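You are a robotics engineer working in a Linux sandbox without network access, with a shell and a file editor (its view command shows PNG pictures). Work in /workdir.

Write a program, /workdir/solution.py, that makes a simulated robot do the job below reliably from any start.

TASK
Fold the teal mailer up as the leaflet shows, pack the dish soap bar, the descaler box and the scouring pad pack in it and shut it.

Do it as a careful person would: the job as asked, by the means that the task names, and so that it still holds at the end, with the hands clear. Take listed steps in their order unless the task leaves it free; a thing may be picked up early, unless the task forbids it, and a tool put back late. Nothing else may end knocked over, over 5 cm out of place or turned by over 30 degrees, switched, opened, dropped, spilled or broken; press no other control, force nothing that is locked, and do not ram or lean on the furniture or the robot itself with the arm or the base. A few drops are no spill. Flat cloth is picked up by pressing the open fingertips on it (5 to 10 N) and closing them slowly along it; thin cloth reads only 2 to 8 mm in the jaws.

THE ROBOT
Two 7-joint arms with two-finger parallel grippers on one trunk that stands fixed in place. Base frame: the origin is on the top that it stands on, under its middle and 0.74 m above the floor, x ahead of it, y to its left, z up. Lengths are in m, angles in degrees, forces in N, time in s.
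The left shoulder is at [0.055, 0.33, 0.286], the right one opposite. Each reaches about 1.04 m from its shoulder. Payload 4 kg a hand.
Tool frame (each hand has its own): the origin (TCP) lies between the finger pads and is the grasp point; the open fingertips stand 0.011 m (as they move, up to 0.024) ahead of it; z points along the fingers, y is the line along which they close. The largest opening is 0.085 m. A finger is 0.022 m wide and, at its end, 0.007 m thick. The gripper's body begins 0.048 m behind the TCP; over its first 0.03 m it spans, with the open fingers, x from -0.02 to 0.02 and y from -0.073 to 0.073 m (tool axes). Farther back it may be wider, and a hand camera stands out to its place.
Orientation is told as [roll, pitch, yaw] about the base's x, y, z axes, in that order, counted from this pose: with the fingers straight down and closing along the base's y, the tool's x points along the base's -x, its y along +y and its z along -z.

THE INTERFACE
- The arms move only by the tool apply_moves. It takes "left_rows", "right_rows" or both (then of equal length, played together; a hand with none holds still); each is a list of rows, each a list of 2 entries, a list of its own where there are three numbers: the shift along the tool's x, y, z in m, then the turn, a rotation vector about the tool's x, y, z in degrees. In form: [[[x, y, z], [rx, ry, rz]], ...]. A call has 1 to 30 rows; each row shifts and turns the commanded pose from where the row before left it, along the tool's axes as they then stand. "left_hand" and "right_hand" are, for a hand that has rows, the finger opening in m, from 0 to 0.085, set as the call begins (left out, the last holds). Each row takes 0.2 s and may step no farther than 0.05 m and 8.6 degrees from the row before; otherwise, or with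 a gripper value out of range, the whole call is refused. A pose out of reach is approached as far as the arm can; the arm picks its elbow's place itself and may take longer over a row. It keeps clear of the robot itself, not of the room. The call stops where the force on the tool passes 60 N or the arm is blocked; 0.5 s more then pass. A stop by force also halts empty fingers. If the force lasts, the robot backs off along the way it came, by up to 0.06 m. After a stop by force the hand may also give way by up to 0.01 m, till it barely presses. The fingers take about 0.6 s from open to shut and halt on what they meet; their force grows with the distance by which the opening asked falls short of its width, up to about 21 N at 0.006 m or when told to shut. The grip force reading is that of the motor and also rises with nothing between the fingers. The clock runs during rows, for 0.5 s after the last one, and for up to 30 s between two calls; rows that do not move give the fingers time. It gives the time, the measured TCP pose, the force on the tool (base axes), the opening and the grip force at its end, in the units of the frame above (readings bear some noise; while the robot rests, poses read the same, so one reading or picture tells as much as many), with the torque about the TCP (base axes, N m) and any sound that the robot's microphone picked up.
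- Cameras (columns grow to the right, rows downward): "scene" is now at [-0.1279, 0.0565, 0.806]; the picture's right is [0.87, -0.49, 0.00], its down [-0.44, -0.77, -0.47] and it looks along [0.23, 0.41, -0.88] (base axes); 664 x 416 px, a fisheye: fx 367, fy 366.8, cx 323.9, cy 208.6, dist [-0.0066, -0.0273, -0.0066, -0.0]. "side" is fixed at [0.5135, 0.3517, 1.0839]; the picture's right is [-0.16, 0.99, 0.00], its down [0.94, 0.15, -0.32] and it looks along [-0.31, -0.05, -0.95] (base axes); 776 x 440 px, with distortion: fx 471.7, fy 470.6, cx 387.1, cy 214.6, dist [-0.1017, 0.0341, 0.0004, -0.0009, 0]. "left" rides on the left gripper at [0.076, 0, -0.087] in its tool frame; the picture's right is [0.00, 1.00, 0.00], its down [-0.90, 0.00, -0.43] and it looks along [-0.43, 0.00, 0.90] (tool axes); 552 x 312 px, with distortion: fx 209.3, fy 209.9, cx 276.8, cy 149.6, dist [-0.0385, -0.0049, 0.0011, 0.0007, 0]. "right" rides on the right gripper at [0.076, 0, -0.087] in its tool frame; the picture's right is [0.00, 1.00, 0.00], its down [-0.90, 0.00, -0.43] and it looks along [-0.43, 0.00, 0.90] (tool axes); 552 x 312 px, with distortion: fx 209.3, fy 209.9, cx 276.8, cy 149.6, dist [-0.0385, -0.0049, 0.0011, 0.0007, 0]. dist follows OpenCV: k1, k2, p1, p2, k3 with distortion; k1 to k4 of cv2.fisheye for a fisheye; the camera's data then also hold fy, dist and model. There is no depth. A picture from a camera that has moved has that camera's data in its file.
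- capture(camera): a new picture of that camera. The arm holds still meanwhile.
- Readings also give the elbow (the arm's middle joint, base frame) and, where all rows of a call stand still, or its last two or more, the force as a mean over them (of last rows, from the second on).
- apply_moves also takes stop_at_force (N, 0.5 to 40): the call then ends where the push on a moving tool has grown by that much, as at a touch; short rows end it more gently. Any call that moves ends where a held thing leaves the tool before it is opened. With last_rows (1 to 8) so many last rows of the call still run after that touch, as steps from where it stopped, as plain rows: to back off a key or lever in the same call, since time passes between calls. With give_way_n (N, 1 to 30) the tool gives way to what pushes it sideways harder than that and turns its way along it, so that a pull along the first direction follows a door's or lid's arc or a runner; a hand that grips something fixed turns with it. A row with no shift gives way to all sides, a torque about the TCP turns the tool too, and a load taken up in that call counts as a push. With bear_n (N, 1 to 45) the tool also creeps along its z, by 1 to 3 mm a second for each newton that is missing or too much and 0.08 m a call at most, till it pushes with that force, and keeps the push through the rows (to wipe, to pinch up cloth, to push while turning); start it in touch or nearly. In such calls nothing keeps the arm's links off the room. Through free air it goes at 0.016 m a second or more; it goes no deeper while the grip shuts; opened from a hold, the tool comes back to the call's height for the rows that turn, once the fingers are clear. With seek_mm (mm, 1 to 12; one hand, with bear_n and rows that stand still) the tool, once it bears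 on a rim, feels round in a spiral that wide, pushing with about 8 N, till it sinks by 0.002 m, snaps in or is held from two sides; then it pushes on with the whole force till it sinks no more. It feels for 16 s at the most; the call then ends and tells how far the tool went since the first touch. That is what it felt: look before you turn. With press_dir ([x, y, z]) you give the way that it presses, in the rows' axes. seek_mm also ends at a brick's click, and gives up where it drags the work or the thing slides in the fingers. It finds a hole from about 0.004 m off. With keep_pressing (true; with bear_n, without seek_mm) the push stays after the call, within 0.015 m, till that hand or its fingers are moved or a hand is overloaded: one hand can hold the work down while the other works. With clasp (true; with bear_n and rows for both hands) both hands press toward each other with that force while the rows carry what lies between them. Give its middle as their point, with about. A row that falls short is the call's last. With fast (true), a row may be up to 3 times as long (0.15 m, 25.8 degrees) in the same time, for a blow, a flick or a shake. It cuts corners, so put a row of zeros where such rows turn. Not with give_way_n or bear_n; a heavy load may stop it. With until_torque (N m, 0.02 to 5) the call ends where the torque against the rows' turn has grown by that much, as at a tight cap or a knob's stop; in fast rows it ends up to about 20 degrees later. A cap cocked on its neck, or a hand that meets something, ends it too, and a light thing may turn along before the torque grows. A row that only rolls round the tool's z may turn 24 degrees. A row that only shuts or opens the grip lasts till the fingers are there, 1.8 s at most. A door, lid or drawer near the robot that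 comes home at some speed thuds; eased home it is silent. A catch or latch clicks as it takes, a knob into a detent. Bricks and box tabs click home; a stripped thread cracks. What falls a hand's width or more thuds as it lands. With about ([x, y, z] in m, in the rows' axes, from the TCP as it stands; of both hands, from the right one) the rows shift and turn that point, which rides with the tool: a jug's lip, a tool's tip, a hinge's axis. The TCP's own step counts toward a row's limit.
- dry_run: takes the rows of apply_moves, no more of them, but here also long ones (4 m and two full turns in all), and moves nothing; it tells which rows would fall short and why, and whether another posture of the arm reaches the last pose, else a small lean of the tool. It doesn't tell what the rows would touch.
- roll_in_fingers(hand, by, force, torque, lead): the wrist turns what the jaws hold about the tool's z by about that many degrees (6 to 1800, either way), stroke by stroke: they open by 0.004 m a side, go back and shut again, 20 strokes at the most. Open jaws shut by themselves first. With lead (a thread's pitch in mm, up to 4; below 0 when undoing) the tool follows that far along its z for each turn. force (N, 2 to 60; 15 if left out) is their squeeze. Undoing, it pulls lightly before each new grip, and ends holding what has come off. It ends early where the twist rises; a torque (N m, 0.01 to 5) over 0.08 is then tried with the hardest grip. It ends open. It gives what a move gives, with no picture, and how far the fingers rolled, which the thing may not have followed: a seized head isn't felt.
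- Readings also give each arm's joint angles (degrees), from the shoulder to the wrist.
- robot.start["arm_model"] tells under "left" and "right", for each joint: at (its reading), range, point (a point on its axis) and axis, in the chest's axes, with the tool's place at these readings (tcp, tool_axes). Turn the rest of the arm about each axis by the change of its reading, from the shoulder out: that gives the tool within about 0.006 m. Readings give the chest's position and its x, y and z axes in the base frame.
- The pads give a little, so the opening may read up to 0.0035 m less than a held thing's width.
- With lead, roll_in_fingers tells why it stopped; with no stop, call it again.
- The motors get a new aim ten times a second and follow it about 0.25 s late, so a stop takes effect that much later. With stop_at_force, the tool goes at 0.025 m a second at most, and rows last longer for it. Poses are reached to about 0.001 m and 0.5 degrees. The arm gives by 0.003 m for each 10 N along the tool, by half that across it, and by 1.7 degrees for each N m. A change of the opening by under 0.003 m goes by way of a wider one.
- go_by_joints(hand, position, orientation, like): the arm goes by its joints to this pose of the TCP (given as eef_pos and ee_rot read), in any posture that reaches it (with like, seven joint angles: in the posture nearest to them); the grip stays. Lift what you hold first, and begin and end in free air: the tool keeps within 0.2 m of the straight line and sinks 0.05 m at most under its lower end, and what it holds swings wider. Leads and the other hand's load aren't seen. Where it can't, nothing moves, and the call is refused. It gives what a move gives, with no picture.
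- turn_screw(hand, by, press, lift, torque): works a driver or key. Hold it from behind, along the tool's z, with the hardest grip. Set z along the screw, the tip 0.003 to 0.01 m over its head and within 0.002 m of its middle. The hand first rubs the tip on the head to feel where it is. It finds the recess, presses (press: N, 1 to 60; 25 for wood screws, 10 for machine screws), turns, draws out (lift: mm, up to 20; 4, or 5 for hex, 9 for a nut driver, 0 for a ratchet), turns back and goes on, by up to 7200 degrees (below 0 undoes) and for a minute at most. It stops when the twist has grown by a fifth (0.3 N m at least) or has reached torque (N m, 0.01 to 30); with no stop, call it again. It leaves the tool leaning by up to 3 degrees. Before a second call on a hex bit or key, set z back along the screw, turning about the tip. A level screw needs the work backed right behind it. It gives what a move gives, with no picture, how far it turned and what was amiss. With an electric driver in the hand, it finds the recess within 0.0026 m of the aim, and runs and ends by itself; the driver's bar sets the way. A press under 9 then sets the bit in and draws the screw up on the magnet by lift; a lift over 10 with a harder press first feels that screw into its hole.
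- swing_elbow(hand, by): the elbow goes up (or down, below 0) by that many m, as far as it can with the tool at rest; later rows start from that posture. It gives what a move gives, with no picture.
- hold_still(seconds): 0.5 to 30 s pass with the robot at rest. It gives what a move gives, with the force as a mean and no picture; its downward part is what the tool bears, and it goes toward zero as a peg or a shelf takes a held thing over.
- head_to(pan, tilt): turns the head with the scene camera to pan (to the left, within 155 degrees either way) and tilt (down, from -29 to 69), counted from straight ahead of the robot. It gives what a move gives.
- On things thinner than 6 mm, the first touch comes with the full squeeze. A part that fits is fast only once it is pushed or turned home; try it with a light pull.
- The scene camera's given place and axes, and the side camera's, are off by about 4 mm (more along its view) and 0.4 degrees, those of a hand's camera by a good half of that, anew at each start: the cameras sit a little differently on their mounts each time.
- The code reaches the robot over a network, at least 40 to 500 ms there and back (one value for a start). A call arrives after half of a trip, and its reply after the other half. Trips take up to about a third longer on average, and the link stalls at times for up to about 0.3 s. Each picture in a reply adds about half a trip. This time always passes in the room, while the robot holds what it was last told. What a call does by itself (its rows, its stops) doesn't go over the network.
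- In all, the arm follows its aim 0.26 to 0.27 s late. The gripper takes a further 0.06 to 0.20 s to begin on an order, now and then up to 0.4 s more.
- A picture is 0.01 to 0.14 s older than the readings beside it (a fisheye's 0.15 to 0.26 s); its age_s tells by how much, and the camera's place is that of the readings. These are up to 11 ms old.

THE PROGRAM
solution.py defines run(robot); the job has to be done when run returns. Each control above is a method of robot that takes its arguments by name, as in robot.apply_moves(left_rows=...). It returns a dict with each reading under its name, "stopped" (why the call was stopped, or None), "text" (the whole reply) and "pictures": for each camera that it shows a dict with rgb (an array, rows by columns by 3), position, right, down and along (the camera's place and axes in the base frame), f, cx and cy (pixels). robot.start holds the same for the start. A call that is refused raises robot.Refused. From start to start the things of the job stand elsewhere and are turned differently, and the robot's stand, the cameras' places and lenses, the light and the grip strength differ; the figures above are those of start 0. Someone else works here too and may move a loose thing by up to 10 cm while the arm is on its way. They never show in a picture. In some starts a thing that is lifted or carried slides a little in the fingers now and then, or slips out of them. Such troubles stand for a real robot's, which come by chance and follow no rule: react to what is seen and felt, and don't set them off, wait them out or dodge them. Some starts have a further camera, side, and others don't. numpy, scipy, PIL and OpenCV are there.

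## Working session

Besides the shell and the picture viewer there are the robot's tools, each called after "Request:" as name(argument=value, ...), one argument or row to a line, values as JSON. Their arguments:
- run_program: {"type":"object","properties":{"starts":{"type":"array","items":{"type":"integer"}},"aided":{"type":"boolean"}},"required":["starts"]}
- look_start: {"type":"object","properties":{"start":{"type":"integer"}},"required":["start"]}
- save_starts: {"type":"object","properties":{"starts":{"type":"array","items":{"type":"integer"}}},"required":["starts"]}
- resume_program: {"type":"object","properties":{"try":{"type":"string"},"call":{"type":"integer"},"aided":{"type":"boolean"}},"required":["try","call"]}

Start 0 reads:
time_s: 0.0
left_eef_pos: [0.0618, 0.676, 0.3193]
left_ee_rot: [0.0, 0.0, 0.0]
left_wrist_force: [-0.6, 0.2, -0.1]
left_torque: [0.03, 0.01, -0.02]
left_gripper_width: 0.0852
left_grip_force: 0.0
left_joint angles: [-87.0, 5.5, 3.2, 98.4, -0.3, 76.1, -89.7]
left_elbow: [0.0578, 0.372, 0.7046]
right_eef_pos: [0.3762, 0.003, 0.3105]
right_ee_rot: [0.0, -0.1, 0.0]
right_wrist_force: [-0.7, -0.8, -1.0]
right_torque: [-0.02, 0.0, 0.0]
right_gripper_width: 0.0854
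right_grip_force: 0.0
right_joint angles: [46.2, 20.9, -0.2, 79.9, 0.1, 79.1, 133.6]
right_elbow: [0.1661, -0.222, 0.6794]
chest position: [0.0, -0.0, 0.2858]
chest axes: [[1.0, 0.0, 0.0], [0.0, 1.0, 0.0], [0.0, 0.0, 1.0]]
head pan, tilt: [60.4, 62.0]
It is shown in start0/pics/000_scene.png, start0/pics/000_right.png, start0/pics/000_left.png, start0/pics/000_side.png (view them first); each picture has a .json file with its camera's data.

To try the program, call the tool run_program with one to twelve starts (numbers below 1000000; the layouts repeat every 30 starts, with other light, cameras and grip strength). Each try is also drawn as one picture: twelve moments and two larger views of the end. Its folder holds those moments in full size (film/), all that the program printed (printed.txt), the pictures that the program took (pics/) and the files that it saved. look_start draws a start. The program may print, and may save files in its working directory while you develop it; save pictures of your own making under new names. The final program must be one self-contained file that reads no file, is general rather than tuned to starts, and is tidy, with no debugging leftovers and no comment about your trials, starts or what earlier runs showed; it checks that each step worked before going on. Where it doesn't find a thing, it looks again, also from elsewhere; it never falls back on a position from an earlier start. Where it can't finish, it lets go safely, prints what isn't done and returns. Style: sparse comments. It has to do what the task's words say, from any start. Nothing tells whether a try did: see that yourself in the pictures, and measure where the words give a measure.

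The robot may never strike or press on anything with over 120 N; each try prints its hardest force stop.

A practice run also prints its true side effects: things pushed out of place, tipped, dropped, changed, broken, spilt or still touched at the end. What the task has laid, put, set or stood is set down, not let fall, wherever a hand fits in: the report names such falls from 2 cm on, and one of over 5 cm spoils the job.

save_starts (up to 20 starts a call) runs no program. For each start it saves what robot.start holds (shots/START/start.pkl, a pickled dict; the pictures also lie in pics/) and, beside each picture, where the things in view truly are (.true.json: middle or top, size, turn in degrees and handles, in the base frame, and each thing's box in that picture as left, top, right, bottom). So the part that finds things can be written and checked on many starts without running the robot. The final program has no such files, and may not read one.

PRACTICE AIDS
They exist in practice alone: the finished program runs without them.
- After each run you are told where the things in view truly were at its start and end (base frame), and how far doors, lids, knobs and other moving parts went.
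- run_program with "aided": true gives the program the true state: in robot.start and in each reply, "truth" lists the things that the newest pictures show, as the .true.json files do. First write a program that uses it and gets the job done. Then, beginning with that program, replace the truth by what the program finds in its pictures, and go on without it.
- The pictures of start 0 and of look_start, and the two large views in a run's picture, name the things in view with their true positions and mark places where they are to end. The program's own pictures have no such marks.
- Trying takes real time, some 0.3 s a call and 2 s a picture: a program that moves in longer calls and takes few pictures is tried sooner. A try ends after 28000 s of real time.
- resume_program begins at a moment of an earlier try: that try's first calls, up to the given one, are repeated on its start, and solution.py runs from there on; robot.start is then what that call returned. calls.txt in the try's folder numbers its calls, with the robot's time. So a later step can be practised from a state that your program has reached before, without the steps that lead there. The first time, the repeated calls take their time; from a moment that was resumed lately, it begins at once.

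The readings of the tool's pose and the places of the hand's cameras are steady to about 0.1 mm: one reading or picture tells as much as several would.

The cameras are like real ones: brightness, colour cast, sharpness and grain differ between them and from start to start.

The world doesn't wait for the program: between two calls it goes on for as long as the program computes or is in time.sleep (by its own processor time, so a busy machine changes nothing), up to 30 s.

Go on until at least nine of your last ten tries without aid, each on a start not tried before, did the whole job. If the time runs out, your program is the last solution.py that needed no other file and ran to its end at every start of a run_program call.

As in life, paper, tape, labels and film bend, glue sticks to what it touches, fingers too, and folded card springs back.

```bash
cd /workdir; ls -laR . | head -50; cat start0/pics/*.json; nproc; free -g; python3 -c "import cv2, scipy, numpy; print(cv2.__version__, scipy.__version__, numpy.__version__)"; pip list 2>/dev/null
```

```text
.:
total 16
drwxr-xr-x  4 agent agent 4096 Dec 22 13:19 .
drwxr-xr-x 22 root  root  4096 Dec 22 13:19 ..
drwxr-xr-x  2 agent agent 4096 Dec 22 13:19 pics
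drwxr-xr-x  3 agent agent 4096 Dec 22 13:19 start0

./pics:
total 8
drwxr-xr-x 2 agent agent 4096 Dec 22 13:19 .
drwxr-xr-x 4 agent agent 4096 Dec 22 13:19 ..

./start0:
total 12
drwxr-xr-x 3 agent agent 4096 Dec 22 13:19 .
drwxr-xr-x 4 agent agent 4096 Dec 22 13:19 ..
drwxr-xr-x 2 agent agent 4096 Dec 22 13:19 pics

./start0/pics:
total 1264
drwxr-xr-x 2 agent agent   4096 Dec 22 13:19 .
drwxr-xr-x 3 agent agent   4096 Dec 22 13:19 ..
-rw-r--r-- 1 agent agent    277 Jan  1  1970 000_left.json
-rw-r--r-- 1 agent agent 221222 Jan  1  1970 000_left.png
-rw-r--r-- 1 agent agent    275 Jan  1  1970 000_right.json
-rw-r--r-- 1 agent agent 222309 Jan  1  1970 000_right.png
-rw-r--r-- 1 agent agent    273 Jan  1  1970 000_scene.json
-rw-r--r-- 1 agent agent 368902 Jan  1  1970 000_scene.png
-rw-r--r-- 1 agent agent    275 Jan  1  1970 000_side.json
-rw-r--r-- 1 agent agent 445377 Jan  1  1970 000_side.png
{"position": [-0.0145, 0.6757, 0.4069], "right": [-0.0007, 1.0, -0.0006], "down": [0.9032, 0.0009, 0.4292], "along": [0.4292, -0.0002, -0.9032], "f": 209.3, "cx": 276.8, "cy": 149.6, "fy": 209.9, "dist": [-0.0385, -0.0049, 0.0011, 0.0007, 0], "model": "radial", "age_s": 0.114}{"position": [0.3003, 0.0027, 0.3975], "right": [-0.0004, 1.0, -0.0006], "down": [0.9025, 0.0007, 0.4306], "along": [0.4306, -0.0003, -0.9026], "f": 209.3, "cx": 276.8, "cy": 149.6, "fy": 209.9, "dist": [-0.0385, -0.0049, 0.0011, 0.0007, 0], "model": "radial", "age_s": 0.12}{"position": [-0.1279, 0.0565, 0.806], "right": [0.8695, -0.4939, 0.0], "down": [-0.436, -0.7675, -0.4701], "along": [0.2322, 0.4087, -0.8826], "f": 367.0, "cx": 323.9, "cy": 208.6, "fy": 366.8, "dist": [-0.0066, -0.0273, -0.0066, -0.0], "model": "fisheye", "age_s": 0.158}{"position": [0.5135, 0.3517, 1.0839], "right": [-0.1581, 0.9874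, 0.0], "down": [0.9369, 0.15, -0.3158], "along": [-0.3119, -0.0499, -0.9488], "f": 471.7, "cx": 387.1, "cy": 214.6, "fy": 470.6, "dist": [-0.1017, 0.0341, 0.0004, -0.0009, 0], "model": "radial", "age_s": 0.097}2
               total        used        free      shared  buff/cache   available
Mem:               3           0           3           0           0           3
Swap:              0           0           0
4.12.0 1.16.1 2.3.5
```

View /workdir/start0/pics/000_scene.png

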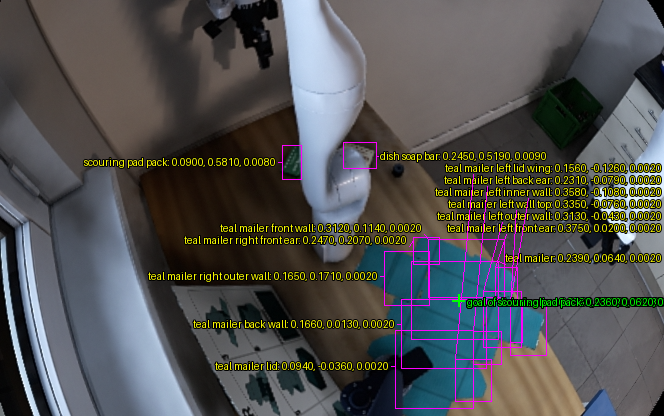

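View /workdir/start0/pics/000_right.png

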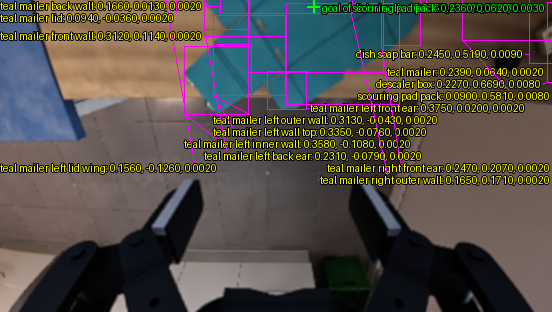

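View /workdir/start0/pics/000_left.png

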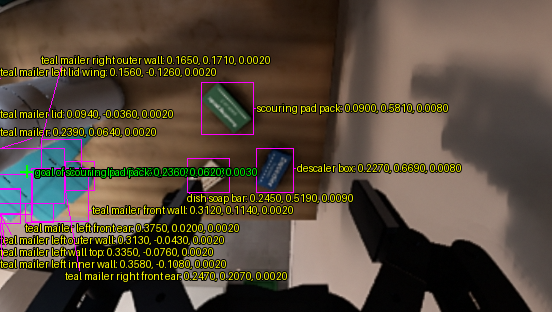

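View /workdir/start0/pics/000_side.png

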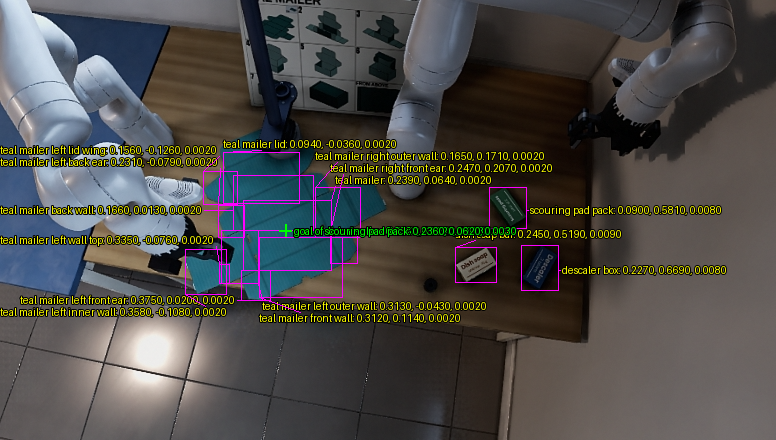

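Request:
save_starts(
  starts=[0,1,2,3,4,5,6,7,8,9,10,11,12,13,14,15,16,17,18,19],
)

```text
shots/0: start.pkl, pics/000_scene.true.json, pics/000_right.true.json, pics/000_left.true.json, pics/000_side.true.json
shots/1: start.pkl, pics/000_scene.true.json, pics/000_right.true.json, pics/000_left.true.json, pics/000_side.true.json
shots/2: start.pkl, pics/000_scene.true.json, pics/000_right.true.json, pics/000_left.true.json, pics/000_side.true.json
shots/3: start.pkl, pics/000_scene.true.json, pics/000_right.true.json, pics/000_left.true.json, pics/000_side.true.json
shots/4: start.pkl, pics/000_scene.true.json, pics/000_right.true.json, pics/000_left.true.json, pics/000_side.true.json
shots/5: start.pkl, pics/000_scene.true.json, pics/000_right.true.json, pics/000_left.true.json, pics/000_side.true.json
shots/6: start.pkl, pics/000_scene.true.json, pics/000_right.true.json, pics/000_left.true.json, pics/000_side.true.json
shots/7: start.pkl, pics/000_scene.true.json, pics/000_right.true.json, pics/000_left.true.json, pics/000_side.true.json
shots/8: start.pkl, pics/000_scene.true.json, pics/000_right.true.json, pics/000_left.true.json, pics/000_side.true.json
shots/9: start.pkl, pics/000_scene.true.json, pics/000_right.true.json, pics/000_left.true.json, pics/000_side.true.json
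shots/10: start.pkl, pics/000_scene.true.json, pics/000_right.true.json, pics/000_left.true.json, pics/000_side.true.json
shots/11: start.pkl, pics/000_scene.true.json, pics/000_right.true.json, pics/000_left.true.json, pics/000_side.true.json
shots/12: start.pkl, pics/000_scene.true.json, pics/000_right.true.json, pics/000_left.true.json, pics/000_side.true.json
shots/13: start.pkl, pics/000_scene.true.json, pics/000_right.true.json, pics/000_left.true.json, pics/000_side.true.json
shots/14: start.pkl, pics/000_scene.true.json, pics/000_right.true.json, pics/000_left.true.json, pics/000_side.true.json
shots/15: start.pkl, pics/000_scene.true.json, pics/000_right.true.json, pics/000_left.true.json, pics/000_side.true.json
shots/16: start.pkl, pics/000_scene.true.json, pics/000_right.true.json, pics/000_left.true.json, pics/000_side.true.json
shots/17: start.pkl, pics/000_scene.true.json, pics/000_right.true.json, pics/000_left.true.json, pics/000_side.true.json
shots/18: start.pkl, pics/000_scene.true.json, pics/000_right.true.json, pics/000_left.true.json, pics/000_side.true.json
shots/19: start.pkl, pics/000_scene.true.json, pics/000_right.true.json, pics/000_left.true.json, pics/000_side.true.json
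```

Request:
save_starts(
  starts=[20,21,22,23,24,25,26,27,28,29,30,31,32,33,34,35,36,37,38,39],
)

```text
shots/20: start.pkl, pics/000_scene.true.json, pics/000_right.true.json, pics/000_left.true.json, pics/000_side.true.json
shots/21: start.pkl, pics/000_scene.true.json, pics/000_right.true.json, pics/000_left.true.json, pics/000_side.true.json
shots/22: start.pkl, pics/000_scene.true.json, pics/000_right.true.json, pics/000_left.true.json, pics/000_side.true.json
shots/23: start.pkl, pics/000_scene.true.json, pics/000_right.true.json, pics/000_left.true.json, pics/000_side.true.json
shots/24: start.pkl, pics/000_scene.true.json, pics/000_right.true.json, pics/000_left.true.json, pics/000_side.true.json
shots/25: start.pkl, pics/000_scene.true.json, pics/000_right.true.json, pics/000_left.true.json, pics/000_side.true.json
shots/26: start.pkl, pics/000_scene.true.json, pics/000_right.true.json, pics/000_left.true.json, pics/000_side.true.json
shots/27: start.pkl, pics/000_scene.true.json, pics/000_right.true.json, pics/000_left.true.json, pics/000_side.true.json
shots/28: start.pkl, pics/000_scene.true.json, pics/000_right.true.json, pics/000_left.true.json, pics/000_side.true.json
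shots/29: start.pkl, pics/000_scene.true.json, pics/000_right.true.json, pics/000_left.true.json, pics/000_side.true.json
shots/30: start.pkl, pics/000_scene.true.json, pics/000_right.true.json, pics/000_left.true.json, pics/000_side.true.json
shots/31: start.pkl, pics/000_scene.true.json, pics/000_right.true.json, pics/000_left.true.json, pics/000_side.true.json
shots/32: start.pkl, pics/000_scene.true.json, pics/000_right.true.json, pics/000_left.true.json, pics/000_side.true.json
shots/33: start.pkl, pics/000_scene.true.json, pics/000_right.true.json, pics/000_left.true.json, pics/000_side.true.json
shots/34: start.pkl, pics/000_scene.true.json, pics/000_right.true.json, pics/000_left.true.json, pics/000_side.true.json
shots/35: start.pkl, pics/000_scene.true.json, pics/000_right.true.json, pics/000_left.true.json, pics/000_side.true.json
shots/36: start.pkl, pics/000_scene.true.json, pics/000_right.true.json, pics/000_left.true.json, pics/000_side.true.json
shots/37: start.pkl, pics/000_scene.true.json, pics/000_right.true.json, pics/000_left.true.json, pics/000_side.true.json
shots/38: start.pkl, pics/000_scene.true.json, pics/000_right.true.json, pics/000_left.true.json, pics/000_side.true.json
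shots/39: start.pkl, pics/000_scene.true.json, pics/000_right.true.json, pics/000_left.true.json, pics/000_side.true.json
```

```bash
cd /workdir; ls shots/0 shots/0/pics; cat shots/0/pics/000_side.true.json; echo; python3 -c "
import pickle
s=pickle.load(open('shots/0/start.pkl','rb'))
for k,v in s.items():
    if k=='pictures':
        for c,p in v.items(): print(c,{a:(b if a!='rgb' else b.shape) for a,b in p.items()})
    else: print(k,v)
"
```

```text
shots/0:
pics
start.pkl

shots/0/pics:
000_left.json
000_left.png
000_left.true.json
000_right.json
000_right.png
000_right.true.json
000_scene.json
000_scene.png
000_scene.true.json
000_side.json
000_side.png
000_side.true.json
{"time_s": 0.0, "things": [{"name": "teal mailer", "centre": [0.239, 0.064, 0.002], "size": [0.186, 0.105, 0.003], "yaw": 125.0, "tilt": 0, "foot_top_z": [0.0, 0.003], "box": [243, 200, 331, 270]}, {"name": "dish soap bar", "centre": [0.245, 0.519, 0.009], "size": [0.085, 0.046, 0.017], "yaw": 129.0, "tilt": 0, "foot_top_z": [0.0, 0.017], "box": [455, 247, 496, 282]}, {"name": "teal mailer inside", "top": [0.236, 0.062, 0.003], "size": [0.142, 0.078], "yaw": 125.0}, {"name": "descaler box", "centre": [0.227, 0.669, 0.008], "size": [0.095, 0.045, 0.016], "yaw": -24.0, "tilt": 0, "foot_top_z": [0.0, 0.016], "box": [521, 245, 558, 290]}, {"name": "scouring pad pack", "centre": [0.09, 0.581, 0.008], "size": [0.09, 0.048, 0.016], "yaw": -140.0, "tilt": 0, "foot_top_z": [0.0, 0.016], "box": [489, 187, 526, 228]}, {"name": "teal mailer left front ear", "centre": [0.375, 0.02, 0.002], "handles": [[0.382, 0.004, 0.002]], "moves": "turns", "axis": [-0.82, -0.57, 0.0], "pivot": [0.364, 0.041, 0.002], "now": -0.0, "shut_open": [90.0, 0.0], "box": [241, 270, 270, 300]}, {"name": "teal mailer left outer wall",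 "centre": [0.313, -0.043, 0.002], "moves": "turns", "axis": [-0.82, -0.57, 0.0], "pivot": [0.292, -0.013, 0.002], "now": -0.0, "shut_open": [90.0, 0.0], "box": [221, 230, 258, 283]}, {"name": "teal mailer left wall top", "centre": [0.335, -0.076, 0.002], "moves": "turns", "axis": [-0.82, -0.57, 0.0], "pivot": [0.333, -0.073, 0.002], "now": 0.0, "shut_open": [90.0, 0.0], "box": [219, 264, 229, 283]}, {"name": "teal mailer left inner wall", "centre": [0.358, -0.108, 0.002], "handles": [[0.374, -0.132, 0.002]], "moves": "turns", "axis": [-0.82, -0.57, 0.0], "pivot": [0.337, -0.079, 0.002], "now": 0.0, "shut_open": [90.0, 0.0], "box": [185, 249, 226, 294]}, {"name": "teal mailer front wall", "centre": [0.312, 0.114, 0.002], "moves": "turns", "axis": [0.57, -0.82, 0.0], "pivot": [0.282, 0.094, 0.002], "now": -0.0, "shut_open": [90.0, 0.0], "box": [259, 237, 342, 297]}, {"name": "teal mailer left back ear", "centre": [0.231, -0.079, 0.002], "handles": [[0.244, -0.091, 0.002]], "moves": "turns", "axis": [-0.82, -0.57, 0.0], "pivot": [0.216, -0.061, 0.002], "now": 0.0, "shut_open": [90.0, 0.0], "box": [218, 205, 244, 237]}, {"name": "teal mailer back wall", "centre": [0.166, 0.013, 0.002], "moves": "turns", "axis": [-0.57, 0.82, 0.0], "pivot": [0.196, 0.034, 0.002], "now": -0.0, "shut_open": [90.0, 0.0], "box": [233, 175, 313, 230]}, {"name": "teal mailer right front ear", "centre": [0.247, 0.207, 0.002], "handles": [[0.234, 0.219, 0.002]], "moves": "turns", "axis": [0.82, 0.57, 0.0], "pivot": [0.262, 0.189, 0.002], "now": -0.0, "shut_open": [90.0, 0.0], "box": [330, 231, 357, 263]}, {"name": "teal mailer left lid wing", "centre": [0.156, -0.126, 0.002], "handles": [[0.165, -0.155, 0.002]], "moves": "turns", "axis": [-0.82, -0.57, 0.0], "pivot": [0.142, -0.103, 0.002], "now": 0.0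, "shut_open": [90.0, 0.0], "box": [203, 171, 237, 204]}, {"name": "teal mailer right outer wall", "centre": [0.165, 0.171, 0.002], "moves": "turns", "axis": [0.82, 0.57, 0.0], "pivot": [0.186, 0.141, 0.002], "now": -0.0, "shut_open": [90.0, 0.0], "box": [315, 187, 360, 237]}, {"name": "teal mailer lid", "centre": [0.094, -0.036, 0.002], "moves": "turns", "axis": [-0.57, 0.82, 0.0], "pivot": [0.136, -0.007, 0.002], "now": -0.0, "shut_open": [90.0, 0.0], "box": [223, 152, 299, 203]}]}
stopped None
text time_s: 0.0
left_eef_pos: [0.0618, 0.676, 0.3193]
left_ee_rot: [0.0, 0.0, 0.0]
left_wrist_force: [-0.6, 0.2, -0.1]
left_torque: [0.03, 0.01, -0.02]
left_gripper_width: 0.0852
left_grip_force: 0.0
left_joint angles: [-87.0, 5.5, 3.2, 98.4, -0.3, 76.1, -89.7]
left_elbow: [0.0578, 0.372, 0.7046]
right_eef_pos: [0.3762, 0.003, 0.3105]
right_ee_rot: [0.0, -0.1, 0.0]
right_wrist_force: [-0.7, -0.8, -1.0]
right_torque: [-0.02, 0.0, 0.0]
right_gripper_width: 0.0854
right_grip_force: 0.0
right_joint angles: [46.2, 20.9, -0.2, 79.9, 0.1, 79.1, 133.6]
right_elbow: [0.1661, -0.222, 0.6794]
chest position: [0.0, -0.0, 0.2858]
chest axes: [[1.0, 0.0, 0.0], [0.0, 1.0, 0.0], [0.0, 0.0, 1.0]]
head pan, tilt: [60.4, 62.0]
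time_s 0.0
left_eef_pos [0.0618, 0.676, 0.3193]
left_ee_rot [0.0, 0.0, 0.0]
left_wrist_force [-0.6, 0.2, -0.1]
left_torque [0.03, 0.01, -0.02]
left_gripper_width 0.0852
left_grip_force 0.0
left_joint angles [-87.0, 5.5, 3.2, 98.4, -0.3, 76.1, -89.7]
left_elbow [0.0578, 0.372, 0.7046]
right_eef_pos [0.3762, 0.003, 0.3105]
right_ee_rot [0.0, -0.1, 0.0]
right_wrist_force [-0.7, -0.8, -1.0]
right_torque [-0.02, 0.0, 0.0]
right_gripper_width 0.0854
right_grip_force 0.0
right_joint angles [46.2, 20.9, -0.2, 79.9, 0.1, 79.1, 133.6]
right_elbow [0.1661, -0.222, 0.6794]
chest position [0.0, -0.0, 0.2858]
chest axes [[1.0, 0.0, 0.0], [0.0, 1.0, 0.0], [0.0, 0.0, 1.0]]
head pan, tilt [60.4, 62.0]
scene {'position': array([-0.1279,  0.0565,  0.806 ]), 'right': array([ 0.8695, -0.4939,  0.    ]), 'down': array([-0.436 , -0.7675, -0.4701]), 'along': array([ 0.2322,  0.4087, -0.8826]), 'f': 367.0, 'cx': 323.9, 'cy': 208.6, 'fy': 366.8, 'dist': array([-0.0066, -0.0273, -0.0066, -0.    ]), 'model': 'fisheye', 'age_s': 0.158, 'rgb': (416, 664, 3)}
right {'position': array([0.3003, 0.0027, 0.3975]), 'right': array([-4.e-04,  1.e+00, -6.e-04]), 'down': array([9.025e-01, 7.000e-04, 4.306e-01]), 'along': array([ 4.306e-01, -3.000e-04, -9.026e-01]), 'f': 209.3, 'cx': 276.8, 'cy': 149.6, 'fy': 209.9, 'dist': array([-0.0385, -0.0049,  0.0011,  0.0007,  0.    ]), 'model': 'radial', 'age_s': 0.12, 'rgb': (312, 552, 3)}
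left {'position': array([-0.0145,  0.6757,  0.4069]), 'right': array([-7.e-04,  1.e+00, -6.e-04]), 'down': array([9.032e-01, 9.000e-04, 4.292e-01]), 'along': array([ 4.292e-01, -2.000e-04, -9.032e-01]), 'f': 209.3, 'cx': 276.8, 'cy': 149.6, 'fy': 209.9, 'dist': array([-0.0385, -0.0049,  0.0011,  0.0007,  0.    ]), 'model': 'radial', 'age_s': 0.114, 'rgb': (312, 552, 3)}
side {'position': array([0.5135, 0.3517, 1.0839]), 'right': array([-0.1581,  0.9874,  0.    ]), 'down': array([ 0.9369,  0.15  , -0.3158]), 'along': array([-0.3119, -0.0499, -0.9488]), 'f': 471.7, 'cx': 387.1, 'cy': 214.6, 'fy': 470.6, 'dist': array([-0.1017,  0.0341,  0.0004, -0.0009,  0.    ]), 'model': 'radial', 'age_s': 0.097, 'rgb': (440, 776, 3)}
arm_model {'left': {'at': [-87.04, 5.51, 3.18, 98.43, -0.31, 76.08, -89.72], 'range': [[-175.0, 175.0], [-126.0, 126.0], [-175.0, 175.0], [2.0, 145.0], [-175.0, 175.0], [-117.0, 117.0], [-175.0, 175.0]], 'point': [[0.06, 0.33, -0.1283], [0.0546, 0.3303, 0.0], [0.0493, 0.3508, 0.2094], [0.0567, 0.371, 0.4188], [0.0621, 0.5733, 0.3686], [0.0618, 0.6761, 0.3431], [0.0619, 0.6761, 0.1757]], 'axis': [[0.0, 0.0, -1.0], [-0.9987, 0.0516, 0.0], [0.005, 0.0959, 0.9954], [-1.0, -0.0036, 0.0053], [-0.0048, 0.9706, -0.2407], [-1.0, -0.0049, 0.0], [0.0, -0.0001, -1.0]], 'slides': [False, False, False, False, False, False, False], 'tcp': [0.0619, 0.6761, 0.0336], 'tool_axes': [[-1.0, 0.0, 0.0], [0.0, 1.0, -0.0001], [0.0, -0.0001, -1.0]]}, 'right': {'at': [46.2, 20.9, -0.2, 79.9, 0.12, 79.15, 133.6], 'range': [[-175.0, 175.0], [-126.0, 126.0], [-175.0, 175.0], [2.0, 145.0], [-175.0, 175.0], [-117.0, 117.0], [-175.0, 175.0]], 'point': [[0.06, -0.33, -0.1283], [0.0639, -0.3337, 0.0], [0.1204, -0.284, 0.1966], [0.1678, -0.2254, 0.3931], [0.3043, -0.0727, 0.3541], [0.3759, 0.0028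, 0.3342], [0.376, 0.0029, 0.1667]], 'axis': [[0.0, 0.0, 1.0], [-0.7218, 0.6921, 0.0], [-0.2469, -0.2575, -0.9342], [-0.7241, 0.6897, 0.0013], [-0.6773, -0.7114, 0.1874], [-0.7244, 0.6894, -0.0008], [-0.0011, -0.0001, 1.0]], 'slides': [False, False, False, False, False, False, False], 'tcp': [0.3762, 0.0029, 0.0247], 'tool_axes': [[-1.0, -0.0002, -0.0011], [-0.0002, 1.0, 0.0001], [0.0011, 0.0001, -1.0]]}}
```

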